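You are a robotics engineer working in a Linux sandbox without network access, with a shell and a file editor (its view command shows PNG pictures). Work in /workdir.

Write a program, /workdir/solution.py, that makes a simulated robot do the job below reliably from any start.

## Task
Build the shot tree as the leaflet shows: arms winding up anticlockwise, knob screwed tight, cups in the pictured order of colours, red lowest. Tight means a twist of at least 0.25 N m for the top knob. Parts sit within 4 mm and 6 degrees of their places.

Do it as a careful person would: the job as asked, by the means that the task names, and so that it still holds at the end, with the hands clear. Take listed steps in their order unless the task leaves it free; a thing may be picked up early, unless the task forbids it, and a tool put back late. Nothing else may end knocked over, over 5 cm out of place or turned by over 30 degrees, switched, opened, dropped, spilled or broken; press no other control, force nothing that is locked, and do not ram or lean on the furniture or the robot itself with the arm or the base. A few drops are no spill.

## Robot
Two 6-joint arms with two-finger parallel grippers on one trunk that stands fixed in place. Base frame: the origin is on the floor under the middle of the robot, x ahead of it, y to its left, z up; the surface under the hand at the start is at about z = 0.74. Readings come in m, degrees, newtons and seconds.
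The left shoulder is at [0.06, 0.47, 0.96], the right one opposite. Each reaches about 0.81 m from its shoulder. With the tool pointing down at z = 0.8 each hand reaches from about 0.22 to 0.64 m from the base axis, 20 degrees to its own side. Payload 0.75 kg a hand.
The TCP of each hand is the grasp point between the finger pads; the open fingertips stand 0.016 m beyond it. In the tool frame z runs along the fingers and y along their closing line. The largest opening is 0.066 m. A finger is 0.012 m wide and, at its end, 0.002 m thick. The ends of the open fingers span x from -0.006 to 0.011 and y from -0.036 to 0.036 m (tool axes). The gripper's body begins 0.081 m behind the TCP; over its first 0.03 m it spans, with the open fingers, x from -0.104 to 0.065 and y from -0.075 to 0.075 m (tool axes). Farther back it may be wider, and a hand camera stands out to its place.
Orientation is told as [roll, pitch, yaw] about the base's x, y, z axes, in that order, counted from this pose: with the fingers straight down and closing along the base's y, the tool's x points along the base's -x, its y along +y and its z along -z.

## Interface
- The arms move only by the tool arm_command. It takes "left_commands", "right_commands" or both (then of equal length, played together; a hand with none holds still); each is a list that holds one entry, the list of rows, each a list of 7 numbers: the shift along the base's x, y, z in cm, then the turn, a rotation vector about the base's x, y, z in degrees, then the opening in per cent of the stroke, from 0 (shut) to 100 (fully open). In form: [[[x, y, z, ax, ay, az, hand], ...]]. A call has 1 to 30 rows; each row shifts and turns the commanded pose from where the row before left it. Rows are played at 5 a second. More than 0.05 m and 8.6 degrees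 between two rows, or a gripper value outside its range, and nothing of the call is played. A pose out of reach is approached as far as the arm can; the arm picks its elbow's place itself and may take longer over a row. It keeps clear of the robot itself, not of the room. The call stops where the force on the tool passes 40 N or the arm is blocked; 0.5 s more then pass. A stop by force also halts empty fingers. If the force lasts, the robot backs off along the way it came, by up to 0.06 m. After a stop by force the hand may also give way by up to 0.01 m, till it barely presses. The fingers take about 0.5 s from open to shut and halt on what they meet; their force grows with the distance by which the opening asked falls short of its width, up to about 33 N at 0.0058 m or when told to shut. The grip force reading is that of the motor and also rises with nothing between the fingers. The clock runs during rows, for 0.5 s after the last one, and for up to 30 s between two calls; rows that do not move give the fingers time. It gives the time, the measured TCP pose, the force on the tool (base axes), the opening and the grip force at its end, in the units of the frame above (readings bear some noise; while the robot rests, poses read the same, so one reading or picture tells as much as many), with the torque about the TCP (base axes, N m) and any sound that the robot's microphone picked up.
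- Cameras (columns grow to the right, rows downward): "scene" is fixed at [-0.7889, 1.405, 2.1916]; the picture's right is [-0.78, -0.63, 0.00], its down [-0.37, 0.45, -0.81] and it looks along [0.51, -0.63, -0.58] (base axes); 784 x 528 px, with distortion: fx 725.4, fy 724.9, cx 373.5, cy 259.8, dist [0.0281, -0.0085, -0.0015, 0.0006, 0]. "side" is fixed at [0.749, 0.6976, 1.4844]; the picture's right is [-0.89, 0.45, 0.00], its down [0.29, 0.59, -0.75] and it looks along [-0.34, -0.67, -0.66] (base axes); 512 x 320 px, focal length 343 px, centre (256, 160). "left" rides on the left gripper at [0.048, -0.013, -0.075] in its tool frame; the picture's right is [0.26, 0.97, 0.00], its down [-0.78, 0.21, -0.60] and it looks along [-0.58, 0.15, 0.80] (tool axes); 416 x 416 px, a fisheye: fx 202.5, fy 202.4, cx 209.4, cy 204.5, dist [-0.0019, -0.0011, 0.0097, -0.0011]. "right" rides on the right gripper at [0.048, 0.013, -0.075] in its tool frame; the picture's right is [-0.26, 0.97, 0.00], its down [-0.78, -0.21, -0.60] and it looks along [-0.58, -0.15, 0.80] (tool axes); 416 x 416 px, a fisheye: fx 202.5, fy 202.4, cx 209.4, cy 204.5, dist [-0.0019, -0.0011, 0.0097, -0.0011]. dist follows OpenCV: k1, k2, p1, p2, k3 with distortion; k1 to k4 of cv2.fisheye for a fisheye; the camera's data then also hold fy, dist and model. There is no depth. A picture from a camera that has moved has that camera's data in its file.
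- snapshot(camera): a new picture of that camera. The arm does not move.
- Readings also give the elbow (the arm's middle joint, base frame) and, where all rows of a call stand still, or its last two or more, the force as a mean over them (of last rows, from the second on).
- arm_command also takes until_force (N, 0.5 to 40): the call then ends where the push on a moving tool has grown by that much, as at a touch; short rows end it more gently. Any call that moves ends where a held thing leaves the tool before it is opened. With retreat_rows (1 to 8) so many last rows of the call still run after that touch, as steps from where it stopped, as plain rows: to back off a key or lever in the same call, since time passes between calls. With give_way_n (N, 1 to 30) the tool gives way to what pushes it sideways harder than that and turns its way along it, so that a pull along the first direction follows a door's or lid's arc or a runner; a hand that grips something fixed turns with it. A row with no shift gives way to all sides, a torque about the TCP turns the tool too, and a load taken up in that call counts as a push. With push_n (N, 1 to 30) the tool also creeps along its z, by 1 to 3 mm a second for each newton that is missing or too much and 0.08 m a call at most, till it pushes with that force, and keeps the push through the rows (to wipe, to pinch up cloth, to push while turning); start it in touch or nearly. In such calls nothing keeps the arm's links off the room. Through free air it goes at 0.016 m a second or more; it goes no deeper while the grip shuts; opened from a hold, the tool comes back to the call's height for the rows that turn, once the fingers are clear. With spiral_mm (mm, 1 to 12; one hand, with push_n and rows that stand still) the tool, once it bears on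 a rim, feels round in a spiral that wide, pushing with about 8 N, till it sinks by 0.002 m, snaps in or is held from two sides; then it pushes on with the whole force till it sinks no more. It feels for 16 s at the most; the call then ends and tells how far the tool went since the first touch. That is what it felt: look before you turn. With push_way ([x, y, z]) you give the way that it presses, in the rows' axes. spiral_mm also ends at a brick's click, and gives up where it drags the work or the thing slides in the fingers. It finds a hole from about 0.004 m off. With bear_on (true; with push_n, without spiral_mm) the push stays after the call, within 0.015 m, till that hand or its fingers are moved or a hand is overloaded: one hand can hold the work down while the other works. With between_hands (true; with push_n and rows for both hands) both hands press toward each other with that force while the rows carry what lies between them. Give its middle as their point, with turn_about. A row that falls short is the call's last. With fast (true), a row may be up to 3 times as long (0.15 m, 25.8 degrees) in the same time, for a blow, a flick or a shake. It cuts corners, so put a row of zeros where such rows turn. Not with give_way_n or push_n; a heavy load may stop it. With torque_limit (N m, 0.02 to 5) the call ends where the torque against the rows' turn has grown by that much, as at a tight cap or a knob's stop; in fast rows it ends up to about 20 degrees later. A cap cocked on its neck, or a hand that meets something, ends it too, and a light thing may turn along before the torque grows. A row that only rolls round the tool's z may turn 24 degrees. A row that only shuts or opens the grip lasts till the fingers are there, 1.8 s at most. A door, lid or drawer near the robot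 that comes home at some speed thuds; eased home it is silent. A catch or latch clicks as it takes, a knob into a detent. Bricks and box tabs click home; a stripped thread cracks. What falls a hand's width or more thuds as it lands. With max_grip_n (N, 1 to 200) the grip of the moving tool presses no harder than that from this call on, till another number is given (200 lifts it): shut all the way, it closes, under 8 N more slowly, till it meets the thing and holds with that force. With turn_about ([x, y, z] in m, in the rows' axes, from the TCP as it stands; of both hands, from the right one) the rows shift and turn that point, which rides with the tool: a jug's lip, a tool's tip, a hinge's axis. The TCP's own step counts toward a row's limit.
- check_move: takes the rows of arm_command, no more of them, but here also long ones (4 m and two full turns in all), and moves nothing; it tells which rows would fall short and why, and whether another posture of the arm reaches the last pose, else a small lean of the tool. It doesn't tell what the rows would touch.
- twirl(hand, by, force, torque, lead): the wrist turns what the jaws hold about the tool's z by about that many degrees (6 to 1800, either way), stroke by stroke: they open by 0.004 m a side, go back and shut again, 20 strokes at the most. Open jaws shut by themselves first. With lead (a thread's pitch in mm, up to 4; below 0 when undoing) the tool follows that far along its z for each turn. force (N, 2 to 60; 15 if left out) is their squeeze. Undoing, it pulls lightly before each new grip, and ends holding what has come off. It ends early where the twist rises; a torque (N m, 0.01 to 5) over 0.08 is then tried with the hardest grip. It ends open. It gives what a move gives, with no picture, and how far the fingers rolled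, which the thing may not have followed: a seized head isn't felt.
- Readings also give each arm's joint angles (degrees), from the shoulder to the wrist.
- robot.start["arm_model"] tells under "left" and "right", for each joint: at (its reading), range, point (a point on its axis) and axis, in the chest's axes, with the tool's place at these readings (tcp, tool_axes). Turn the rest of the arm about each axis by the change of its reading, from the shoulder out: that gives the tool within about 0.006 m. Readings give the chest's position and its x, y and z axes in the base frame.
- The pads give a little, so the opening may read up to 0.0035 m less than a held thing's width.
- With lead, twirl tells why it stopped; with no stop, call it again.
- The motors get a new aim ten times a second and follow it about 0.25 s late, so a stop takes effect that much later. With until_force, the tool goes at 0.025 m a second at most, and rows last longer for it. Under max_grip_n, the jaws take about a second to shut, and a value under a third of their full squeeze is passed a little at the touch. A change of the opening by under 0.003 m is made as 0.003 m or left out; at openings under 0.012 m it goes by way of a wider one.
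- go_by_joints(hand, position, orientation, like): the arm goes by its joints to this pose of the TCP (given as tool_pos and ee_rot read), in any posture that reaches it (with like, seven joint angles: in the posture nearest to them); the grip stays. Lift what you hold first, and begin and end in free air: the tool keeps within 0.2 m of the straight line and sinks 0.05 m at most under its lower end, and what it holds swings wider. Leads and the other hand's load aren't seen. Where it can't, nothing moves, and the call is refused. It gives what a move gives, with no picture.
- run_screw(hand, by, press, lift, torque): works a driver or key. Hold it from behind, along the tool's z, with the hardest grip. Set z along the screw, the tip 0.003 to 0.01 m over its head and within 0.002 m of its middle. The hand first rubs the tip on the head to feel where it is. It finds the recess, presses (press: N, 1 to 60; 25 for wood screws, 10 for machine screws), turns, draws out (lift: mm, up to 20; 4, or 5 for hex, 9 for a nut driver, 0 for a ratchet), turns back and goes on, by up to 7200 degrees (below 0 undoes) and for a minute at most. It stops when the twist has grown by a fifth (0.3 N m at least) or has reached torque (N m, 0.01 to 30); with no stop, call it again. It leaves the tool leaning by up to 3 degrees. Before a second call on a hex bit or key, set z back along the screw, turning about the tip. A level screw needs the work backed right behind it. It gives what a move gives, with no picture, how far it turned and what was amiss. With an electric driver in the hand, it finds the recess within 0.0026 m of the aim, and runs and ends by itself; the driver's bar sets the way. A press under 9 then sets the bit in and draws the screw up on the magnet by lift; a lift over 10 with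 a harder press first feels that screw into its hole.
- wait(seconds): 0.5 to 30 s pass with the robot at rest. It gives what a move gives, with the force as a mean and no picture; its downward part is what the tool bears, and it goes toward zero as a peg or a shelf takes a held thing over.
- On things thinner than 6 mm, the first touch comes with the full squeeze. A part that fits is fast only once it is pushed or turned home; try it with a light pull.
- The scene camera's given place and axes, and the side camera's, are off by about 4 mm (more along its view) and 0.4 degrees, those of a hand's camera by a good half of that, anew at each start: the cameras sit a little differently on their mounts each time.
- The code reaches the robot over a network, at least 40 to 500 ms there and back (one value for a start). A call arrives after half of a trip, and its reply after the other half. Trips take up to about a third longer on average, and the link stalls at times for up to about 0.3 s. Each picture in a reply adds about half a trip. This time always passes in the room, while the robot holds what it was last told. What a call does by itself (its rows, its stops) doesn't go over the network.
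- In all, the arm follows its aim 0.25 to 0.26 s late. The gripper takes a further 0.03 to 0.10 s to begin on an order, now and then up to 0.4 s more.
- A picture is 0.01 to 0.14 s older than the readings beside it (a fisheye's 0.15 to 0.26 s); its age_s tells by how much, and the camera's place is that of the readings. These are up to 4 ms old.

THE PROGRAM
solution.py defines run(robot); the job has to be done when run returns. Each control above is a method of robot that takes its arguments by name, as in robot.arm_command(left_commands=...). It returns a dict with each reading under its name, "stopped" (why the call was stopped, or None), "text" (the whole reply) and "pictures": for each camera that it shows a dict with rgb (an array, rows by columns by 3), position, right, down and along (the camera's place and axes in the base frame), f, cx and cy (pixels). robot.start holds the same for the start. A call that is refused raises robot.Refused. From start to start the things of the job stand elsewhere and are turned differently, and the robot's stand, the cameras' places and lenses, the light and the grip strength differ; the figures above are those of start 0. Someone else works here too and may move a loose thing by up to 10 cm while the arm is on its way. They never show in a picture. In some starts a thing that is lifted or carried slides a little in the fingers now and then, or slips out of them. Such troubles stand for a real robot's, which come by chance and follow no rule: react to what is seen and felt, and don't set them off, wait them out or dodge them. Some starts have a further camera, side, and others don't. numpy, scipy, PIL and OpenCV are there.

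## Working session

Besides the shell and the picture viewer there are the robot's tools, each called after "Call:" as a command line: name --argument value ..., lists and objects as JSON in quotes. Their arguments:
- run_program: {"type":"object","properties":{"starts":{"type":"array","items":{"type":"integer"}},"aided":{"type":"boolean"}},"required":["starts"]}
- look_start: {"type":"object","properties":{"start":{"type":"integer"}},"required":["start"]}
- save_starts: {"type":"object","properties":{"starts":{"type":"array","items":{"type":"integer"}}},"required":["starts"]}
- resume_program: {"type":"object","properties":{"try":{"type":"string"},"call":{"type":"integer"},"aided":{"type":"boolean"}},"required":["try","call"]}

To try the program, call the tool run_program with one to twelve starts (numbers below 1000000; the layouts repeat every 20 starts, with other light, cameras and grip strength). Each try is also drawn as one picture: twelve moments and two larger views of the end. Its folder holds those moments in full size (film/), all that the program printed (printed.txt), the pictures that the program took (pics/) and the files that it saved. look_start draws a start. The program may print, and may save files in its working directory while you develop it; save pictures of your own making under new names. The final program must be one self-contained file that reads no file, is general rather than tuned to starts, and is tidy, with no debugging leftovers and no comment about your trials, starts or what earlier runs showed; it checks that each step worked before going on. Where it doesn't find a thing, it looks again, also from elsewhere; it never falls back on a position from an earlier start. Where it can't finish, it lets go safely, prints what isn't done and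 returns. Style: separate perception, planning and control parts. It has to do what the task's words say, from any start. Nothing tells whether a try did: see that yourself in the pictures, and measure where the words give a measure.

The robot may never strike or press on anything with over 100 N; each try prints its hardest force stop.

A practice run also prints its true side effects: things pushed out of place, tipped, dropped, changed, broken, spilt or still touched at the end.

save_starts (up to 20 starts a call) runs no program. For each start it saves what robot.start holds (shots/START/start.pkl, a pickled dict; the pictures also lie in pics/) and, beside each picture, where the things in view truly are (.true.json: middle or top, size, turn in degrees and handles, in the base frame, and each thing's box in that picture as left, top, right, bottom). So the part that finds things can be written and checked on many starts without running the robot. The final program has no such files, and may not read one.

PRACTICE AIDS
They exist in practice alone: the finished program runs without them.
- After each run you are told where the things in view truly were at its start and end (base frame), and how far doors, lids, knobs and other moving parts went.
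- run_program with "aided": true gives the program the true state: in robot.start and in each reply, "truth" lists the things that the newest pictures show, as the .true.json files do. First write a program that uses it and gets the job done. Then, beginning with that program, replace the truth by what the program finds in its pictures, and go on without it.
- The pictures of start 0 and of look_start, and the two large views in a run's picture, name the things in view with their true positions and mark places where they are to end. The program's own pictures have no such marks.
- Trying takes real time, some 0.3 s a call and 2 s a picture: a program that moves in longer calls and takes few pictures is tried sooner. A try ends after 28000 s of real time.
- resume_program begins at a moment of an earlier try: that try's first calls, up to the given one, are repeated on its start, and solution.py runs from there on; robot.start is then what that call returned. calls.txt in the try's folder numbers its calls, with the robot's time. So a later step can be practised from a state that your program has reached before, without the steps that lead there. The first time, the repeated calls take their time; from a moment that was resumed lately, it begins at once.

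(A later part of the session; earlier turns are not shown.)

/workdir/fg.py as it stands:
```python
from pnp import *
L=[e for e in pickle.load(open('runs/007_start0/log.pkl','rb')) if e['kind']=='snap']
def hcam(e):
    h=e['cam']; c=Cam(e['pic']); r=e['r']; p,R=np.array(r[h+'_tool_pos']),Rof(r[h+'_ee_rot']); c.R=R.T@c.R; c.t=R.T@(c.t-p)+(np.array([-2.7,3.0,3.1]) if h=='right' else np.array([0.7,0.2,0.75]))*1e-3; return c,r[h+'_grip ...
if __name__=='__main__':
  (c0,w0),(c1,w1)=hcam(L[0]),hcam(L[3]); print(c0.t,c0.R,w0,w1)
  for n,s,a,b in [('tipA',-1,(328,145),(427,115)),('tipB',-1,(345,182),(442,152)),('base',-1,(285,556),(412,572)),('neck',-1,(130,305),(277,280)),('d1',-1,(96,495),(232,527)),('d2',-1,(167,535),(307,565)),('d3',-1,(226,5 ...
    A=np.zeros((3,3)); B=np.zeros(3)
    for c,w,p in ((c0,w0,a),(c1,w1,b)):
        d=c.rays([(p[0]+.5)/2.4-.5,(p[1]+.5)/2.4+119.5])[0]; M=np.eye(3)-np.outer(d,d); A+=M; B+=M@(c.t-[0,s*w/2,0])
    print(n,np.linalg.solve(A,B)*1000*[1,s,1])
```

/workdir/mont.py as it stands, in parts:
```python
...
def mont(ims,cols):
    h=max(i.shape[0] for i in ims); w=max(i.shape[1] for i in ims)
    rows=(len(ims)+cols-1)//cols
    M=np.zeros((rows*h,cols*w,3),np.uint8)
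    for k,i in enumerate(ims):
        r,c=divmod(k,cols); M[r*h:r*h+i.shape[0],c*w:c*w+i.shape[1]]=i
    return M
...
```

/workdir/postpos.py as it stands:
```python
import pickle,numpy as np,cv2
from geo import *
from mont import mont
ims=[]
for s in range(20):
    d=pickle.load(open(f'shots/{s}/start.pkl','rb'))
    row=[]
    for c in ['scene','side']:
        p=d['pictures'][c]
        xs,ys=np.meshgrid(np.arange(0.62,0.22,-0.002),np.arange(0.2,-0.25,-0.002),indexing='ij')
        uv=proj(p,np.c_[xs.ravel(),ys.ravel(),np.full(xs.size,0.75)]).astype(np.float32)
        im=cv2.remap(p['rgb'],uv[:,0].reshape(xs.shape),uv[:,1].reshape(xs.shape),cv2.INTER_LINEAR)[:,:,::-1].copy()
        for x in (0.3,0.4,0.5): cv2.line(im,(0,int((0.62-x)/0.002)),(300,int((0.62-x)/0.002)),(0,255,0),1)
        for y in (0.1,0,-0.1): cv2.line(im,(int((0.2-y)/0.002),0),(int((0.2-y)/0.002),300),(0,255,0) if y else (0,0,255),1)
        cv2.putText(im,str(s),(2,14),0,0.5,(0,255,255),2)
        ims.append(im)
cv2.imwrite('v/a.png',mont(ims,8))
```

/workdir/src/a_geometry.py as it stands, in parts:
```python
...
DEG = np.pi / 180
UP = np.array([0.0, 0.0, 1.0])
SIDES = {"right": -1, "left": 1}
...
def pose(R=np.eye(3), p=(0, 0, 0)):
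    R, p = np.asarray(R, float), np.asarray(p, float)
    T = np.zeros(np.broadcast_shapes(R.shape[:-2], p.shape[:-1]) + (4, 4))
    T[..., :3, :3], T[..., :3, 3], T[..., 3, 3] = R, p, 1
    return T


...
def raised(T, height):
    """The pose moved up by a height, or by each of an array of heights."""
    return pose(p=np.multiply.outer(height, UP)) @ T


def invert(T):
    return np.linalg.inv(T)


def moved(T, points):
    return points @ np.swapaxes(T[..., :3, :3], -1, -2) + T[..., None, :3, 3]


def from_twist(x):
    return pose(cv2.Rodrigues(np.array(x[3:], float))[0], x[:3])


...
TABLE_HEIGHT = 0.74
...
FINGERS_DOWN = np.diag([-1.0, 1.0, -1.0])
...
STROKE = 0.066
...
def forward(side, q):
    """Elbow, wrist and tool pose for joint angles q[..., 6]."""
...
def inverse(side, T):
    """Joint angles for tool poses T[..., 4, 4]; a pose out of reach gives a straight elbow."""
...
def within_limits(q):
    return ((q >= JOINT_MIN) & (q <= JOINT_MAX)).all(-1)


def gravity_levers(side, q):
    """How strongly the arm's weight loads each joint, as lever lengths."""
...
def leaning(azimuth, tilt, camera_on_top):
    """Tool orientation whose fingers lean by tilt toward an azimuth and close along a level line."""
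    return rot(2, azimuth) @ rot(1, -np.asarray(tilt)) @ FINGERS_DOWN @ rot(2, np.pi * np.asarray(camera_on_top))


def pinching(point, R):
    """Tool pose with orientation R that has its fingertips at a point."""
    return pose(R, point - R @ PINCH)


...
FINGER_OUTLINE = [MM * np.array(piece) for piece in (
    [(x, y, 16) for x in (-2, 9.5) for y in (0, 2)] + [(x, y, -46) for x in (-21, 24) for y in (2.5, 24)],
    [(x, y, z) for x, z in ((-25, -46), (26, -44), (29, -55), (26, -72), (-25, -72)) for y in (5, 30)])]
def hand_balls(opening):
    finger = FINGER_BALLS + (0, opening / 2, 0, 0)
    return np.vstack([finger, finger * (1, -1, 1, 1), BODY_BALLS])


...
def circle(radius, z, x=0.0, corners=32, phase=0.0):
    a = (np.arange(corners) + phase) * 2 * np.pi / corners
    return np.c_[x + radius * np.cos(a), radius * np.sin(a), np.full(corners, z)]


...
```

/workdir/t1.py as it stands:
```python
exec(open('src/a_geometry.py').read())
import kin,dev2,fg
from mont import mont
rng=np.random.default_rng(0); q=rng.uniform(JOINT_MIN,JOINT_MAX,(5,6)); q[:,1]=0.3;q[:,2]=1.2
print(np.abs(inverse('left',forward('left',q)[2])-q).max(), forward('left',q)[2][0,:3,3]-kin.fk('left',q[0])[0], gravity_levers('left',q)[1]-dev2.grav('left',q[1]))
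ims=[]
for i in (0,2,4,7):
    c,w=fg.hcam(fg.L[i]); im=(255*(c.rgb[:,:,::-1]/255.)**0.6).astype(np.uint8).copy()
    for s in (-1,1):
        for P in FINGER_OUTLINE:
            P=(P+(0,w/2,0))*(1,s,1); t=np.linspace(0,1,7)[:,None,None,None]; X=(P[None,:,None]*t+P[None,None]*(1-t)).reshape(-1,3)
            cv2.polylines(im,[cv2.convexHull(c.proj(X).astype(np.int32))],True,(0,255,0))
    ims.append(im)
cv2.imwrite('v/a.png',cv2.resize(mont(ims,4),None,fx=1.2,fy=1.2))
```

View /workdir/start0/pics/000_scene.png

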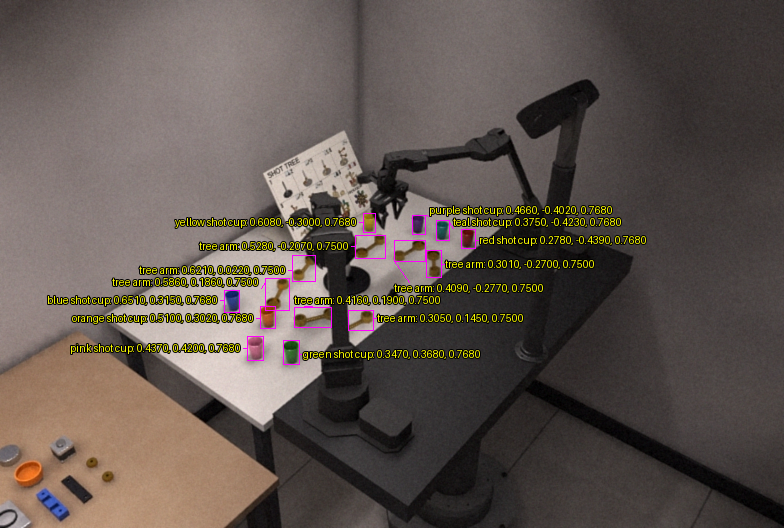

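View /workdir/start0/pics/000_right.png

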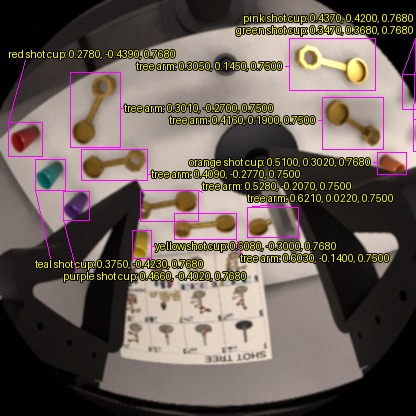

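```bash
cd /workdir; cat pnp.py | head -30; cat show.py; cat mont.py; cat kin.py; ls shots/0 shots/0/pics; cat shots/0/pics/000_right.json; cat shots/0/pics/*scene.true.json | head -60
```

```text
import pickle,sys,json,glob
from vis import *
from mont import mont
np.set_printoptions(precision=2,suppress=True,linewidth=200)
def truth(s):
    T={}
    for c in ['scene','side','left','right']:
        for t in json.load(open(f'shots/{s}/pics/000_{c}.true.json'))['things']: T[tuple(t['centre'])]=t
    O=[]
    for t in T.values():
        R=rz(t['yaw']*D); c=np.array(t['centre'][:2]+[0.74])
        O.append(('arm',R,c-R[:,0]*(0.0695-0.018)) if 'arm' in t['name'] else ('cup',np.eye(3),c))
    return O
def fingermask(L,h):
    m=np.percentile(np.array([e['pic']['rgb'].max(2) for e in L if e['cam']==h]),90,axis=0)
    return cv2.erode((m>75).astype(np.uint8),np.ones((7,7)))>0
def pnp(cam,O,ok):
    ch,x=chroma(cam); SHP={'arm':arm_shape(),'cup':cup_shape()}
    pts=np.vstack([(np.array([[x,0,0.01] for x in (-0.014,0.014,0.035,0.055,0.085,0.098,0.11)]) if k=='arm' else np.array([[0,0,z] for z in (0.01,0.03,0.05)]))@R.T+t for k,R,t in O])
    bl=cv2.GaussianBlur(np.minimum(ch,0.3),(0,0),2)*ok; best=(-1,)
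    for a in np.arange(-11,11.1,0.7):
        for b in np.arange(-11,11.1,0.7):
            for c in (-8,-4,0,4,8):
                R=cam.R@rv(np.array([a,b,c])*D); uv=cam.pc((pts-cam.t)@R); sc=map_coordinates(bl,uv.T[::-1],order=1).sum()
                if sc>best[0]: best=(sc,R)
    cam.R=best[1]; feat=np.dstack([x-x.mean(2,keepdims=True),0.3*x.mean(2)]).astype(np.float32)
    for rng in (8,6,4,3,2,2):
        S=[samples(cam,SHP[k],R,t) for k,R,t in O if np.arccos((t-cam.t)@cam.R[:,2]/np.linalg.norm(t-cam.t))<1.2]
        X,uv,n=[np.vstack([s[k] for s in S]) for k in ('Xw','uv','n')]
        d,st=edges(cam,ch if rng>4 else feat,uv,n,rng,ok); g=st>0.02; X,n,m=X[g],n[g],(uv+n*d[:,None])[g]
import sys,pickle,cv2,glob,numpy as np
from mont import mont
run=glob.glob('runs/%03d*'%int(sys.argv[1]))[0] if sys.argv[1].isdigit() else sys.argv[1]
L=[e for e in pickle.load(open(run+'/log.pkl','rb')) if e['kind']=='snap']
idx=eval(sys.argv[2]); s=float(sys.argv[3]); cols=int(sys.argv[4]); crop=eval(sys.argv[5]) if len(sys.argv)>5 else None
ims=[]
for i in idx:
    if i>=len(L): break
    im=L[i]['pic']['rgb'][:,:,::-1]
    if crop: im=im[crop[1]:crop[3],crop[0]:crop[2]]
    im=cv2.resize(im,None,fx=s,fy=s,interpolation=cv2.INTER_CUBIC if s>1 else cv2.INTER_AREA); cv2.putText(im,f"{i} {L[i]['tag']}",(2,14),0,0.5,(0,255,255)); ims.append(im)
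cv2.imwrite('v/a.png',mont(ims,cols)); print(len(L))
import sys,cv2,numpy as np
def mont(ims,cols):
    h=max(i.shape[0] for i in ims); w=max(i.shape[1] for i in ims)
    rows=(len(ims)+cols-1)//cols
    M=np.zeros((rows*h,cols*w,3),np.uint8)
    for k,i in enumerate(ims):
        r,c=divmod(k,cols); M[r*h:r*h+i.shape[0],c*w:c*w+i.shape[1]]=i
    return M
if __name__=='__main__':
    out=sys.argv[1]; cols=int(sys.argv[2]); s=float(sys.argv[3])
    ims=[]
    for f in sys.argv[4:]:
        i=cv2.imread(f); i=cv2.resize(i,None,fx=s,fy=s,interpolation=cv2.INTER_CUBIC if s>1 else cv2.INTER_AREA)
        cv2.putText(i,'/'.join(f.split('/')[-3:])[-28:],(2,12),0,0.4,(0,255,255),1); ims.append(i)
    cv2.imwrite(out,mont(ims,cols))
import numpy as np
from scipy.spatial.transform import Rotation as Rot
R0=np.diag([-1.,1,-1]); D=np.pi/180
def Rof(rpy): return Rot.from_euler('xyz',rpy,degrees=True).as_matrix()@R0
def rpyof(R): return Rot.from_matrix(R@R0).as_euler('xyz',degrees=True)
def rx(a): c,s=np.cos(a),np.sin(a); return np.array([[1,0,0],[0,c,-s],[0,s,c]])
def ry(a): c,s=np.cos(a),np.sin(a); return np.array([[c,0,s],[0,1,0],[-s,0,c]])
def rz(a): c,s=np.cos(a),np.sin(a); return np.array([[c,-s,0],[s,c,0],[0,0,1]])
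def rv(w): return Rot.from_rotvec(w).as_matrix()
def logR(R): return Rot.from_matrix(R).as_rotvec()
C=np.array([[0,0,1.],[0,1,0],[-1,0,0]])
L1=np.hypot(0.3,0.05955); B1=np.arctan2(0.05955,0.3); L2=0.3; L3=0.1997
LO=np.array([-175,-104,2,-175,-105,-175])*D; HI=np.array([175,70,178,175,126,175])*D
SG={'left':-1,'right':1}
SH={'left':np.array([0.06,0.47,0.96]),'right':np.array([0.06,-0.47,0.96])}
def canon(h,j):
    s=SG[h]; return np.array([s*j[0],j[1],j[3],s*j[4],j[5],s*j[6]])*D
def chain(h,a):
    R1=rz(a[0]); S=SH[h]; E=S+R1@np.array([np.sin(a[1]+B1),0,np.cos(a[1]+B1)])*L1
    R3=R1@ry(a[1]+a[2]-np.pi/2); W=E+R3[:,0]*L2
    R4=R3@rx(a[3]); R5=R4@ry(a[4]); R6=R5@rx(a[5]); p=W+R6[:,0]*L3
    return [S,S,E,W,W,W],[R1[:,2],R1[:,1],R1[:,1],R3[:,0],R4[:,1],R5[:,0]],p,R6@C
def fk(h,a): return chain(h,a)[2:]
def jac(h,a):
    P,A,p,R=chain(h,a); return np.array([np.r_[np.cross(x,p-o),x] for o,x in zip(P,A)]).T
def ik(h,p,R,near=None):
    W=p-R[:,2]*L3-SH[h]; a0=np.arctan2(W[1],W[0]); r=np.hypot(W[0],W[1]); d=np.hypot(r,W[2])
    if d>L1+L2-1e-4: return None
    al=np.arctan2(r,W[2])-np.arccos((L1*L1+d*d-L2*L2)/(2*L1*d)); a1=al-B1
    fa=np.arctan2(-(W[2]-L1*np.cos(al)),r-L1*np.sin(al)); a2=fa+np.pi/2-a1
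    M=(rz(a0)@ry(fa)).T@R@C.T
    sol=[]
    for s in (1,-1):
        a4=s*np.arccos(np.clip(M[0,0],-1,1)); a3=np.arctan2(s*M[1,0],-s*M[2,0]); a5=np.arctan2(s*M[0,1],s*M[0,2])
        sol.append(np.array([a0,a1,a2,a3,a4,a5]))
    if near is None: return sol[0]
    for q in sol: q[[3,5]]+=2*np.pi*np.round((near[[3,5]]-q[[3,5]])/(2*np.pi))
    return min(sol,key=lambda q:np.abs(q-near).sum())
def tool(az,tilt,roll=0):
    """fingers lean by tilt toward azimuth az; roll about own axis; degrees"""
    return rz(az*D)@ry(-tilt*D)@R0@rz(roll*D)
shots/0:
pics
start.pkl

shots/0/pics:
000_left.json
000_left.png
000_left.true.json
000_right.json
000_right.png
000_right.true.json
000_scene.json
000_scene.png
000_scene.true.json
000_side.json
000_side.png
000_side.true.json
{"position": [0.2994, -0.0626, 1.0767], "right": [0.2541, 0.9671, -0.0112], "down": [0.7799, -0.1982, 0.5937], "along": [0.5719, -0.1596, -0.8046], "f": 202.5, "cx": 209.4, "cy": 204.5, "fy": 202.4, "dist": [-0.0019, -0.0011, 0.0097, -0.0011], "model": "fisheye", "age_s": 0.174}{"time_s": 0.0, "things": [{"name": "tree arm", "centre": [0.305, 0.145, 0.75], "size": [0.139, 0.046, 0.021], "yaw": 78.0, "tilt": 0, "foot_top_z": [0.74, 0.761], "box": [348, 310, 373, 330]}, {"name": "red shot cup", "centre": [0.278, -0.439, 0.768], "size": [0.045, 0.044, 0.056], "yaw": -15.0, "tilt": 0, "foot_top_z": [0.74, 0.796], "box": [461, 229, 475, 248]}, {"name": "tree arm", "centre": [0.301, -0.27, 0.75], "size": [0.139, 0.046, 0.021], "yaw": -52.0, "tilt": 0, "foot_top_z": [0.74, 0.761], "box": [426, 250, 441, 277]}, {"name": "orange shot cup", "centre": [0.51, 0.302, 0.768], "size": [0.045, 0.044, 0.056], "yaw": 92.0, "tilt": 0, "foot_top_z": [0.74, 0.796], "box": [260, 306, 275, 328]}, {"name": "tree arm", "centre": [0.416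, 0.19, 0.75], "size": [0.139, 0.046, 0.021], "yaw": -120.0, "tilt": 0, "foot_top_z": [0.74, 0.761], "box": [294, 307, 331, 327]}, {"name": "yellow shot cup", "centre": [0.608, -0.3, 0.768], "size": [0.045, 0.044, 0.056], "yaw": 170.0, "tilt": 0, "foot_top_z": [0.74, 0.796], "box": [363, 213, 375, 232]}, {"name": "tree arm", "centre": [0.409, -0.277, 0.75], "size": [0.139, 0.046, 0.021], "yaw": -97.0, "tilt": 0, "foot_top_z": [0.74, 0.761], "box": [394, 240, 425, 261]}, {"name": "green shot cup", "centre": [0.347, 0.368, 0.768], "size": [0.045, 0.044, 0.056], "yaw": -111.0, "tilt": 0, "foot_top_z": [0.74, 0.796], "box": [283, 340, 299, 364]}, {"name": "tree arm", "centre": [0.621, 0.022, 0.75], "size": [0.139, 0.046, 0.021], "yaw": -72.0, "tilt": 0, "foot_top_z": [0.74, 0.761], "box": [292, 255, 315, 281]}, {"name": "teal shot cup", "centre": [0.375, -0.423, 0.768], "size": [0.045, 0.044, 0.056], "yaw": 168.0, "tilt": 0, "foot_top_z": [0.74, 0.796], "box": [436, 220, 449, 240]}, {"name": "tree arm", "centre": [0.528, -0.207, 0.75], "size": [0.139, 0.046, 0.021], "yaw": 90.0, "tilt": 0, "foot_top_z": [0.74, 0.761], "box": [355, 235, 385, 258]}, {"name": "blue shot cup", "centre": [0.651, 0.315, 0.768], "size": [0.045, 0.044, 0.056], "yaw": 21.0, "tilt": 0, "foot_top_z": [0.74, 0.796], "box": [224, 290, 239, 312]}, {"name": "tree arm", "centre": [0.586, 0.186, 0.75], "size": [0.139, 0.046, 0.021], "yaw": 117.0, "tilt": 0, "foot_top_z": [0.74, 0.761], "box": [265, 278, 289, 310]}, {"name": "purple shot cup", "centre": [0.466, -0.402, 0.768], "size": [0.045, 0.044, 0.056], "yaw": 168.0, "tilt": 0, "foot_top_z": [0.74, 0.796], "box": [412, 215, 425, 234]}, {"name": "tree arm", "centre": [0.603, -0.14, 0.75], "size": [0.139, 0.046, 0.021], "yaw": 86.0, "tilt": 0, "foot_top_z":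 [0.74, 0.761]}, {"name": "pink shot cup", "centre": [0.437, 0.42, 0.768], "size": [0.045, 0.044, 0.056], "yaw": 134.0, "tilt": 0, "foot_top_z": [0.74, 0.796], "box": [247, 336, 263, 360]}]}
```

```bash
cd /workdir; python show.py 10 "range(6)" 1.1 3
```

```text
8
```

View /workdir/v/a.png

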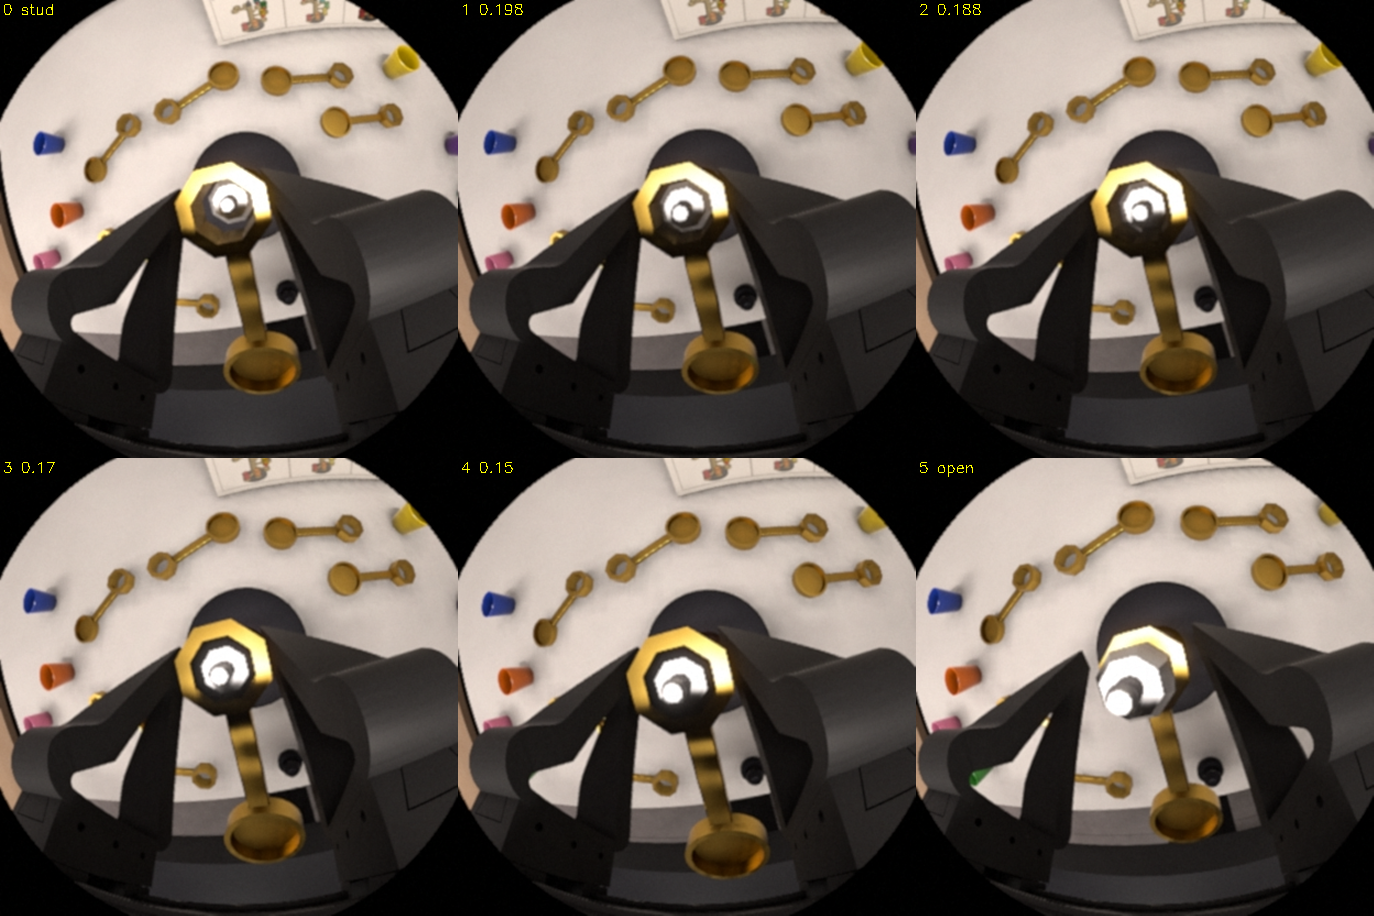

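```bash
cd /workdir; cat > src/d_control.py <<'EOF'


# ======================================================================================================
# Control
# ======================================================================================================

JOINT_SAG = np.array([0, 2.3, 1.3, 7, 7, 0]) * DEG  # per metre of gravity lever
JOINT_FRICTION = np.array([0.16, 0.5, 0.4, 0.16, 0.27, 0.25]) * DEG
LOADED_FRICTION = np.array([0, 1.15, 0, 0, 0, 0]) * DEG  # per metre of gravity lever
ROW_SHIFT, ROW_TURN, ROWS_PER_CALL = 0.049, 8.5 * DEG, 30


def tool_reading(side, reply):
    R = Rotation.from_euler("xyz", reply[side + "_ee_rot"], degrees=True).as_matrix() @ FINGERS_DOWN
    return pose(R, np.array(reply[side + "_tool_pos"]) - TABLE_HEIGHT * UP)


class Limb:
    """One robot arm. It follows paths of joint readings and makes up for the joints' sag and friction."""

    def __init__(self, robot, side):
        self.robot, self.side = robot, side
        self.take(robot.start)
        self.command = self.q - self.sag(self.q)
        self.opening = STROKE

    def take(self, reply):
        self.q = inverse(self.side, tool_reading(self.side, reply))
        self.width = reply[self.side + "_grip_width"]
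        self.force = np.array(reply[self.side + "_ft_force"])
        self.torque = np.array(reply[self.side + "_ft_torque"])
        self.stopped = reply.get("stopped")

    def sag(self, q):
        return JOINT_SAG * gravity_levers(self.side, q)

    def play(self, commands, openings=None, **options):
        """Sends one row for each joint command, or several where the step is too long for one."""
        openings = np.broadcast_to(self.opening if openings is None else openings, len(commands))
        poses = forward(self.side, np.vstack([self.command, commands]))[2]
        rows = []
        for before, after, opening in zip(poses, poses[1:], openings):
            shift = after[:3, 3] - before[:3, 3]
            turn = Rotation.from_matrix(after[:3, :3] @ before[:3, :3].T).as_rotvec()
            n = int(max(np.linalg.norm(shift) / ROW_SHIFT, np.linalg.norm(turn) / ROW_TURN)) + 1
            rows += [np.r_[shift * 100 / n, turn / DEG / n, 100 * min(opening / STROKE, 1)].tolist()] * n
        self.command, self.opening = commands[-1], float(openings[-1])
        for first in range(0, len(rows), ROWS_PER_CALL):
            call = {self.side + "_commands": [rows[first:first + ROWS_PER_CALL]]}
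            self.take(self.robot.arm_command(**call, **options))
            if self.stopped:
                self.command = self.q
                break

    def follow(self, path, openings=None, touching=False, **options):
        """Goes through joint readings, one a row, and comes to rest at the last."""
        levers = gravity_levers(self.side, path)
        friction = JOINT_FRICTION + LOADED_FRICTION * np.abs(levers)
        plain = path - JOINT_SAG * levers
        commands, last, way = [], self.q, np.zeros(6)
        for q, command, lag in zip(path, plain, friction):
            moving = np.abs(q - last) > 0.04 * DEG
            way, last = np.where(moving, np.sign(q - last), way), np.where(moving, q, last)
            commands.append(command + way * lag)
        if openings is not None:
            openings = np.pad(np.broadcast_to(openings, len(path)), (0, 2), mode="edge")
        self.play(np.array(commands + [commands[-1], plain[-1]]), openings, **options)
        if not touching and not self.stopped:
            self.command = self.command + 0.5 * (self.q - path[-1])

    def travel(self, waypoints, opening=None):
        """Goes straight in joint space from one waypoint to the next, easing in and out of each."""
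        path, start = [], self.q
        for end in waypoints:
            tools = forward(self.side, np.linspace(start, end, 9))[2]
            length = np.linalg.norm(np.diff(tools[:, :3, 3], axis=0), axis=1).sum()
            rows = int(max(length / 0.03, np.abs(end - start).max() / (6 * DEG))) + 2
            t = np.arange(1, rows + 1) / rows
            path.append(start + np.outer(t - np.sin(2 * np.pi * t) / (3 * np.pi), end - start))
            start = end
        self.follow(np.vstack(path), opening)

    def grip(self, opening, squeeze=None):
        options = {} if squeeze is None else {"max_grip_n": squeeze}
        self.play(np.array([self.command] * 2), opening, **options)
EOF
cat > opt_survey.py <<'EOF'
exec(open('src/a_geometry.py').read())
np.set_printoptions(precision=2,suppress=True,linewidth=200)
rng=np.random.default_rng(1)
side='right'
def mount(side):
    s=-SIDES[side]
    R=np.array([[-0.26*s,0.97,0],[-0.78,-0.21*s,-0.60],[-0.58,-0.15*s,0.80]]).T; u,_,v=np.linalg.svd(R)
    return pose(u@v,(0.048,0.013*s,-0.075))
M=mount(side)
def proj(c):
    r=np.hypot(c[...,0],c[...,1])+1e-9; t=np.arctan2(r,c[...,2]); return 207+202.5*c[...,:2]*(t/r)[...,None]
mask=np.zeros((416,416),np.uint8); cv2.circle(mask,(207,207),225,1,-1)
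for P in FINGER_OUTLINE:
    for s in (1,-1):
        X=(P+(0,0.033,0))*(1,s,1); E=np.vstack([a+(b-a)*t for a in X for b in X for t in (0,.25,.5)])
        cv2.fillConvexPoly(mask,cv2.convexHull(proj(moved(invert(M),E)).astype(np.int32)),0)
mask[345:]=0
G=np.array([(x,y,0.02) for x in np.linspace(0.27,0.72,6) for y in np.linspace(-0.45,0.45,11)])
N=200000
q=rng.uniform(np.array([-15,-60,28,-100,20,-168])*DEG,np.array([75,60,140,100,118,168])*DEG,(N,6))
e,w,T=forward(side,q); B=hand_balls(STROKE); X=moved(T,B[:,:3]); C=T@M
ok=((X[...,2]-B[:,3]).min(1)>0.265)&(w[:,2]>0.30)&(C[:,2,3]<0.42)&(C[:,2,2]<-0.65)&((X[...,0]+B[:,3]).max(1)<0.66)&((X[...,0]-B[:,3]).min(1)>0.15)&(X[...,1].max(1)<0.15)&(X[...,1].min(1)>-0.58)
q,C=q[ok][:4000],C[ok][:4000]; print(ok.sum())
uv=proj(moved(invert(C),G)); ii=np.clip(uv.round().astype(int),0,415); dist=np.linalg.norm(G-C[:,None,:3,3],axis=2)
vis=(mask[ii[...,1],ii[...,0]]>0)&(uv>8).all(2)&(uv<408).all(2)&(dist<0.62)
k=vis.sum(1)>=26; q,vis,C=q[k],vis[k],C[k]; print(k.sum())
def cam(q,x,m=True):
    T=forward(side,q+x[:6]+x[9]*np.array([0,2.3,1.3,7,7,0])*DEG*gravity_levers(side,q))[2]; T=pose(p=x[6:9])@T
    return T@M@from_twist(x[10:16]) if m else T
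def jac(q,m=True):
    T0=invert(cam(q,np.zeros(16),m)); J=[]
    for e in np.eye(16):
        D=T0@cam(q,e*1e-5,m); J.append(np.c_[D[:,:3,3],D[:,2,1],D[:,0,2],D[:,1,0]]/1e-5)
    return np.stack(J,2)
sg=np.r_[[1.5e-3]*3,[0.3*DEG]*3]
J=jac(q)/sg[:,None]; H=np.einsum('nij,nik->njk',J,J)
P0=np.diag(1/np.r_[[3*DEG]*6,[6e-3]*3,0.5,[2.5e-3]*3,[0.25*DEG]*3]**2)
W=[]
for _ in range(3000):
    p=np.r_[rng.uniform(0.27,0.68),rng.uniform(-0.45,0.1),rng.choice([0.01,0.01,0.2])]
    qq=inverse(side,pinching(p,leaning(rng.uniform(-1,2.2),rng.uniform(0.2,0.7),rng.integers(2))))
    if within_limits(qq): W.append(qq)
Jw=jac(np.array(W),False)/np.r_[[1e-3]*3,[1*DEG]*3][:,None]; A=np.einsum('nij,nik->jk',Jw,Jw)/len(W)
need=np.where(G[:,1]<0.01,4,np.where(G[:,1]<0.2,2,0))
K=8; best=None
for tr in range(12):
    S=list(rng.choice(len(q),K))
    for it in range(4):
        for i in range(K):
            o=S[:i]+S[i+1:]; c=np.einsum('nij,ji->n',np.linalg.inv(P0+H[o].sum(0)+H),A)
            cov=(np.maximum(need-vis[o].sum(0)-vis,0)**2).sum(1); c=c+0.1*cov-0.01*vis.sum(1); S[i]=int(c.argmin())
    val=np.trace(np.linalg.inv(P0+H[S].sum(0))@A); cov=(np.maximum(need-vis[S].sum(0),0)**2).sum(); tot=val+0.1*cov-0.01*vis[S].sum()
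    if best is None or tot<best[0]: best=(tot,val,cov,S)
print(best); S=best[3]; Q=q[S]; st=np.array([45,20,75,0,85,45])*DEG; pk=np.array([0,-30,110,0,90,0])*DEG
o=min(itertools.permutations(range(K)),key=lambda p:np.abs(np.diff(np.vstack([st,Q[list(p)],pk]),axis=0)).max(1).sum())
Q=Q[list(o)]; print((Q/DEG).round().astype(int).tolist()); print(forward(side,Q)[2][:,:3,3]); print(vis[S].sum(0).reshape(6,11))
for a,b in zip(np.vstack([Q,pk]),np.vstack([st,Q])):
    X=moved(forward(side,np.linspace(a,b,30))[2],B[:,:3]); print((X[...,2]-B[:,3]).min(),end=' ')
print(forward(side,pk))
EOF
time python opt_survey.py
```

```text
2339
1135
(np.float64(-0.39671923679401777), np.float64(2.4032807632059825), np.int64(0), [551, 532, 298, 422, 888, 331, 262, 195])
[[11, 43, 36, 54, 102, 143], [2, 36, 52, 57, 116, 25], [-15, -18, 129, 60, 74, -3], [15, 7, 81, 12, 93, -145], [72, 40, 45, -48, 76, -162], [51, -13, 129, -92, 33, -117], [58, 32, 54, -36, 92, -65], [56, 36, 49, -54, 117, -27]]
[[ 0.54 -0.21  0.33]
 [ 0.49 -0.3   0.34]
 [ 0.35 -0.37  0.31]
 [ 0.43 -0.33  0.32]
 [ 0.38  0.05  0.31]
 [ 0.4  -0.22  0.33]
 [ 0.43 -0.09  0.31]
 [ 0.43 -0.19  0.34]]
[[5 7 7 5 5 4 3 2 0 0 0]
 [4 8 8 6 5 7 5 3 2 0 0]
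 [4 5 5 5 6 7 6 4 2 2 0]
 [4 6 6 6 7 8 7 4 2 2 1]
 [4 5 7 8 8 7 7 4 2 1 1]
 [4 4 5 6 7 7 4 2 1 1 0]]
0.23969376387643143 0.2958689906140256 0.27055184610791627 0.27047954762144066 0.273530521771273 0.2753851120764469 0.2753851120764469 0.28426046101827135 0.30851860264680403 (array([-0.04, -0.47,  0.51]), array([ 0.26, -0.47,  0.56]), array([[-0.98,  0.  ,  0.17,  0.29],
       [ 0.  ,  1.  ,  0.  , -0.47],
       [-0.17,  0.  , -0.98,  0.37],
       [ 0.  ,  0.  ,  0.  ,  1.  ]]))
real	0m3.198s
user	0m2.951s
sys	0m0.308s
```

```bash
cd /workdir; df -h . | tail -1; du -sh runs; ls runs/019_start0 runs/019_start0/pics | head -30; mkdir -p old; mv an?.py dev.py geo.py geomfit.py postpos.py t1.py up.py fg.py old/ 
cat > harness.py <<'EOF'
import pickle,sys,glob,time,traceback,types,cv2,numpy as np
np.set_printoptions(precision=2,suppress=True,linewidth=200)
def load(parts='*',root='/workdir/src'):
    m=types.ModuleType('prog'); sys.modules['prog']=m
    for f in sorted(glob.glob(root+'/'+parts+'_*.py')): exec(compile(open(f).read(),f,'exec'),m.__dict__)
    return m
def slim(r):
    r=dict(r); r.pop('arm_model',None)
    r['pictures']={c:dict(p,rgb=cv2.imencode('.png',p['rgb'])[1]) for c,p in (r.get('pictures') or {}).items()}
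    return r
def fat(r):
    r=dict(r); r['pictures']={c:dict(p,rgb=cv2.imdecode(p['rgb'],1)) for c,p in r['pictures'].items()}
    return r
class Recorder:
    def __init__(s,robot):
        s.robot=robot; s.start=robot.start; s.Refused=robot.Refused; s.log=[('start',{},slim(robot.start))]
    def __getattr__(s,name):
        def call(**k):
            r=getattr(s.robot,name)(**k); s.log.append((name,k,slim(r))); return r
        return call
def main(robot,f):
    rec=Recorder(robot); out=sys.stdout; sys.stdout=open('out.txt','w',buffering=1); t=time.time(); c=time.process_time()
    try: f(rec)
    except Exception: traceback.print_exc(file=sys.stdout); print(traceback.format_exc()[-600:],file=out)
    finally:
        pickle.dump(rec.log,open('log.pkl','wb')); sys.stdout=out
        print('calls',len(rec.log),'real',round(time.time()-t),'cpu',round(time.process_time()-c))
def log(run,start=None):
    return pickle.load(open(glob.glob('/workdir/runs/%03d_start%s'%(run,'*' if start is None else start))[0]+'/log.pkl','rb'))
EOF
cat > solution.py <<'EOF'
import sys; sys.path.insert(0,'/workdir')
import harness, numpy as np
P=harness.load('[ad]')
SURVEY=np.array([[11,43,36,54,102,143],[2,36,52,57,116,25],[-15,-18,129,60,74,-3],[15,7,81,12,93,-145],[72,40,45,-48,76,-162],[51,-13,129,-92,33,-117],[58,32,54,-36,92,-65],[56,36,49,-54,117,-27]])*P.DEG
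PARK=np.array([0,-30,110,0,90,0])*P.DEG
def job(robot):
    L={s:P.Limb(robot,s) for s in P.SIDES}
    mir=lambda s,q:q*(np.array([-1,1,1,-1,1,-1]) if s=='left' else 1)
    for s in ('left','right'):
        T=P.forward(s,L[s].q)[2]; up=P.inverse(s,P.raised(T,max(0,0.31-T[2,3])))
        L[s].travel([up]+([mir(s,PARK)] if s=='left' else []))
    for s in ('right','left'):
        for q in SURVEY:
            L[s].travel([mir(s,q)]); print(s,(L[s].q-mir(s,q))/P.DEG,L[s].stopped); robot.snapshot(camera=s)
        L[s].travel([mir(s,PARK)])
def run(robot): harness.main(robot,job)
EOF
```

```text
/dev/vda        252G  1.8G   80G   3% /
309M	runs
runs/019_start0:
calls.txt
film
film.png
log.pkl
out.txt
pics
printed.txt
solution.py

runs/019_start0/pics:
152_right.json
152_right.png
154_right.json
154_right.png
158_right.json
158_right.png
162_right.json
162_right.png
165_right.json
165_right.png
168_right.json
168_right.png
170_right.json
170_right.png
172_right.json
172_right.png
```

Call:
run_program --starts '[0,1,2,3]' --aided true

```text
start 0: the program ran to its end; ended at 102 s after 39 calls; force stops 0; side effects: none; picture: runs/020_start0/film.png
truly, at the start (base frame, m): tree arm middle [0.305, 0.145, 0.75], turned 78.0 degrees; red shot cup middle [0.278, -0.439, 0.768], turned -15.0 degrees; tree arm middle [0.301, -0.27, 0.75], turned -52.0 degrees; orange shot cup middle [0.51, 0.302, 0.768], turned 92.0 degrees; tree arm middle [0.416, 0.19, 0.75], turned -120.0 degrees; yellow shot cup middle [0.608, -0.3, 0.768], turned 170.0 degrees; tree arm middle [0.409, -0.277, 0.75], turned -97.0 degrees; green shot cup middle [0.347, 0.368, 0.768], turned -111.0 degrees; tree arm middle [0.621, 0.022, 0.75], turned -72.0 degrees; teal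 shot cup middle [0.375, -0.423, 0.768], turned 168.0 degrees; tree arm middle [0.528, -0.207, 0.75], turned 90.0 degrees; blue shot cup middle [0.651, 0.315, 0.768], turned 21.0 degrees; tree arm middle [0.586, 0.186, 0.75], turned 117.0 degrees; purple shot cup middle [0.466, -0.402, 0.768], turned 168.0 degrees; tree arm middle [0.603, -0.14, 0.75], turned 86.0 degrees; pink shot cup middle [0.437, 0.42, 0.768], turned 134.0 degrees
truly, at the end (base frame, m): tree arm middle [0.305, 0.145, 0.75], turned 78.0 degrees; red shot cup middle [0.278, -0.439, 0.768], turned -15.0 degrees; tree arm middle [0.301, -0.27, 0.75], turned -52.0 degrees; orange shot cup middle [0.51, 0.302, 0.768], turned 92.0 degrees; tree arm middle [0.416, 0.19, 0.75], turned -120.0 degrees; yellow shot cup middle [0.608, -0.3, 0.768], turned 170.0 degrees; tree arm middle [0.409, -0.277, 0.75], turned -97.0 degrees; green shot cup middle [0.347, 0.368, 0.768], turned -111.0 degrees; tree arm middle [0.621, 0.022, 0.75], turned -72.0 degrees; teal shot cup middle [0.375, -0.423, 0.768], turned 168.0 degrees; tree arm middle [0.528, -0.207, 0.75], turned 90.0 degrees; blue shot cup middle [0.651, 0.315, 0.768], turned 21.0 degrees; tree arm middle [0.586, 0.186, 0.75], turned 117.0 degrees; purple shot cup middle [0.466, -0.402, 0.768], turned 168.0 degrees; tree arm middle [0.603, -0.14, 0.75], turned 86.0 degrees; pink shot cup middle [0.437, 0.42, 0.768], turned 134.0 degrees
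calls 40 real 66 cpu 0

start 1: the program ran to its end; ended at 103 s after 39 calls; force stops 0; side effects: none; picture: runs/020_start1/film.png
truly, at the start (base frame, m): tree arm middle [0.439, 0.368, 0.75], turned 107.0 degrees; red shot cup middle [0.437, -0.508, 0.768], turned -125.0 degrees; tree arm middle [0.415, -0.279, 0.75], turned 10.0 degrees; orange shot cup middle [0.632, 0.076, 0.768], turned -79.0 degrees; tree arm middle [0.48, 0.16, 0.75], turned -78.0 degrees; yellow shot cup middle [0.61, -0.382, 0.768], turned -159.0 degrees; tree arm middle [0.45, -0.169, 0.75], turned 162.0 degrees; green shot cup middle [0.372, 0.216, 0.768], turned -75.0 degrees; tree arm middle [0.633, -0.046, 0.75], turned -84.0 degrees; teal shot cup middle [0.347, -0.384, 0.768], turned -156.0 degrees; tree arm middle [0.537, -0.405, 0.75], turned -85.0 degrees; blue shot cup middle [0.322, 0.413, 0.768], turned -159.0 degrees; tree arm middle [0.3, 0.001, 0.75], turned -129.0 degrees; purple shot cup middle [0.292, -0.265, 0.768], turned -11.0 degrees; tree arm middle [0.608, -0.21, 0.75], turned -45.0 degrees; pink shot cup middle [0.631, 0.267, 0.768], turned -102.0 degrees
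truly, at the end (base frame, m): tree arm middle [0.439, 0.368, 0.75], turned 107.0 degrees; red shot cup middle [0.437, -0.508, 0.768], turned -125.0 degrees; tree arm middle [0.415, -0.279, 0.75], turned 10.0 degrees; orange shot cup middle [0.632, 0.076, 0.768], turned -79.0 degrees; tree arm middle [0.48, 0.16, 0.75], turned -78.0 degrees; yellow shot cup middle [0.61, -0.382, 0.768], turned -159.0 degrees; tree arm middle [0.45, -0.169, 0.75], turned 162.0 degrees; green shot cup middle [0.372, 0.216, 0.768], turned -75.0 degrees; tree arm middle [0.633, -0.046, 0.75], turned -84.0 degrees; teal shot cup middle [0.347, -0.384, 0.768], turned -156.0 degrees; tree arm middle [0.537, -0.405, 0.75], turned -85.0 degrees; blue shot cup middle [0.322, 0.413, 0.768], turned -159.0 degrees; tree arm middle [0.3, 0.001, 0.75], turned -129.0 degrees; purple shot cup middle [0.292, -0.265, 0.768], turned -11.0 degrees; tree arm middle [0.608, -0.21, 0.75], turned -45.0 degrees; pink shot cup middle [0.631, 0.267, 0.768], turned -102.0 degrees
calls 40 real 68 cpu 0

start 2: the program ran to its end; ended at 101 s after 39 calls; force stops 0; side effects: none; picture: runs/020_start2/film.png
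truly, at the start (base frame, m): tree arm middle [0.324, 0.214, 0.75], turned 90.0 degrees; red shot cup middle [0.546, -0.305, 0.768], turned -178.0 degrees; tree arm middle [0.284, -0.173, 0.75], turned -92.0 degrees; orange shot cup middle [0.378, 0.448, 0.768], turned -2.0 degrees; tree arm middle [0.404, 0.248, 0.75], turned 86.0 degrees; yellow shot cup middle [0.477, -0.422, 0.768], turned 109.0 degrees; tree arm middle [0.424, -0.211, 0.75], turned -56.0 degrees; green shot cup middle [0.33, 0.379, 0.768], turned -73.0 degrees; tree arm middle [0.502, 0.181, 0.75], turned 91.0 degrees; teal shot cup middle [0.634, -0.236, 0.768], turned -47.0 degrees; tree arm middle [0.639, 0.039, 0.75], turned -164.0 degrees; blue shot cup middle [0.495, 0.456, 0.768], turned -133.0 degrees; tree arm middle [0.749, 0.325, 0.75], turned -23.0 degrees; purple shot cup middle [0.373, -0.448, 0.768], turned 105.0 degrees; tree arm middle [0.674, 0.178, 0.75], turned 29.0 degrees; pink shot cup middle [0.576, 0.288, 0.768], turned -122.0 degrees
truly, at the end (base frame, m): tree arm middle [0.324, 0.214, 0.75], turned 90.0 degrees; red shot cup middle [0.546, -0.305, 0.768], turned -178.0 degrees; tree arm middle [0.284, -0.173, 0.75], turned -92.0 degrees; orange shot cup middle [0.378, 0.448, 0.768], turned -2.0 degrees; tree arm middle [0.404, 0.248, 0.75], turned 86.0 degrees; yellow shot cup middle [0.477, -0.422, 0.768], turned 109.0 degrees; tree arm middle [0.424, -0.211, 0.75], turned -56.0 degrees; green shot cup middle [0.33, 0.379, 0.768], turned -73.0 degrees; tree arm middle [0.502, 0.181, 0.75], turned 91.0 degrees; teal shot cup middle [0.634, -0.236, 0.768], turned -47.0 degrees; tree arm middle [0.639, 0.039, 0.75], turned -164.0 degrees; blue shot cup middle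 [0.495, 0.456, 0.768], turned -133.0 degrees; tree arm middle [0.749, 0.325, 0.75], turned -23.0 degrees; purple shot cup middle [0.373, -0.448, 0.768], turned 105.0 degrees; tree arm middle [0.674, 0.178, 0.75], turned 29.0 degrees; pink shot cup middle [0.576, 0.288, 0.768], turned -122.0 degrees
calls 40 real 65 cpu 0

start 3: the program ran to its end; ended at 110 s after 39 calls; force stops 0; side effects: none; picture: runs/020_start3/film.png
truly, at the start (base frame, m): tree arm middle [0.531, 0.466, 0.75], turned -10.0 degrees; red shot cup middle [0.326, -0.337, 0.768], turned 44.0 degrees; tree arm middle [0.301, -0.17, 0.75], turned 100.0 degrees; orange shot cup middle [0.353, 0.327, 0.768], turned -166.0 degrees; tree arm middle [0.497, 0.187, 0.75], turned 180.0 degrees; yellow shot cup middle [0.64, -0.306, 0.768], turned 135.0 degrees; tree arm middle [0.392, -0.221, 0.75], turned -90.0 degrees; green shot cup middle [0.514, 0.272, 0.768], turned -33.0 degrees; tree arm middle [0.624, 0.049, 0.75], turned 98.0 degrees; teal shot cup middle [0.562, -0.331, 0.768], turned 158.0 degrees; tree arm middle [0.502, -0.203, 0.75], turned -79.0 degrees; blue shot cup middle [0.715, 0.393, 0.768], turned 38.0 degrees; tree arm middle [0.68, 0.196, 0.75], turned 35.0 degrees; purple shot cup middle [0.459, -0.498, 0.768], turned -66.0 degrees; tree arm middle [0.607, -0.173, 0.75], turned 99.0 degrees; pink shot cup middle [0.311, 0.435, 0.768], turned -18.0 degrees
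truly, at the end (base frame, m): tree arm middle [0.531, 0.466, 0.75], turned -10.0 degrees; red shot cup middle [0.326, -0.337, 0.768], turned 44.0 degrees; tree arm middle [0.301, -0.17, 0.75], turned 100.0 degrees; orange shot cup middle [0.353, 0.327, 0.768], turned -166.0 degrees; tree arm middle [0.497, 0.187, 0.75], turned 180.0 degrees; yellow shot cup middle [0.64, -0.306, 0.768], turned 135.0 degrees; tree arm middle [0.392, -0.221, 0.75], turned -90.0 degrees; green shot cup middle [0.514, 0.272, 0.768], turned -33.0 degrees; tree arm middle [0.624, 0.049, 0.75], turned 98.0 degrees; teal shot cup middle [0.562, -0.331, 0.768], turned 158.0 degrees; tree arm middle [0.502, -0.203, 0.75], turned -79.0 degrees; blue shot cup middle [0.715, 0.393, 0.768], turned 38.0 degrees; tree arm middle [0.68, 0.196, 0.75], turned 35.0 degrees; purple shot cup middle [0.459, -0.498, 0.768], turned -66.0 degrees; tree arm middle [0.607, -0.173, 0.75], turned 99.0 degrees; pink shot cup middle [0.311, 0.435, 0.768], turned -18.0 degrees
calls 40 real 70 cpu 0
```

```bash
cd /workdir; ls -l --time-style=full-iso runs/020*/log.pkl solution.py; head -9 runs/020_start0/out.txt
cat > show.py <<'EOF'
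import sys,cv2,numpy as np,harness
from mont import mont
def snaps(run,start=None): return [(i,k['camera'],harness.fat(r)['pictures'][k['camera']]) for i,(n,k,r) in enumerate(harness.log(run,start)) if n=='snapshot']
if __name__=='__main__':
    L=snaps(int(sys.argv[1]),sys.argv[2]); s=float(sys.argv[4]); crop=eval(sys.argv[6]) if len(sys.argv)>6 else None; ims=[]
    for i in eval(sys.argv[3]):
        if i>=len(L): break
        im=L[i][2]['rgb'][:,:,::-1]
        if crop: im=im[crop[1]:crop[3],crop[0]:crop[2]]
        im=cv2.resize(im,None,fx=s,fy=s,interpolation=cv2.INTER_CUBIC if s>1 else cv2.INTER_AREA); cv2.putText(im,f"{i} c{L[i][0]} {L[i][1][0]}",(2,14),0,0.5,(0,255,255)); ims.append(im)
    cv2.imwrite('v/a.png',mont(ims,int(sys.argv[5]))); print(len(L))
EOF
python show.py 20 2 "range(16)" 0.9 4
```

```text
-rw-r--r-- 1 agent agent 5207182 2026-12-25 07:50:59.979018351 +0000 runs/020_start0/log.pkl
-rw-r--r-- 1 agent agent 5116152 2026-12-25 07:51:10.088976962 +0000 runs/020_start1/log.pkl
-rw-r--r-- 1 agent agent 5401263 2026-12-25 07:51:05.037737869 +0000 runs/020_start2/log.pkl
-rw-r--r-- 1 agent agent 5669430 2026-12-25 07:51:11.452008907 +0000 runs/020_start3/log.pkl
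-rw-r--r-- 1 agent agent     881 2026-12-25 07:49:33.125912699 +0000 solution.py
right [ 0.1   0.25  0.22 -0.07 -0.31 -0.22] None
right [ 0.17  0.13 -0.2   0.05  0.23 -0.08] None
right [-0.01 -0.06 -0.22  0.02  0.07  0.19] None
right [-0.16  0.01  0.13 -0.07  0.04 -0.12] None
right [-0.03  0.02  0.19  0.09 -0.18  0.33] None
right [-0.06  0.42 -0.33  0.86  0.14 -0.76] None
right [ 0.06  0.11 -0.6  -0.2   0.68 -0.32] None
right [ 0.13  0.05 -0.25 -0.03  0.34 -0.07] None
left [ 0.03 -0.5   1.35  0.03 -0.55  0.74] None
16
```

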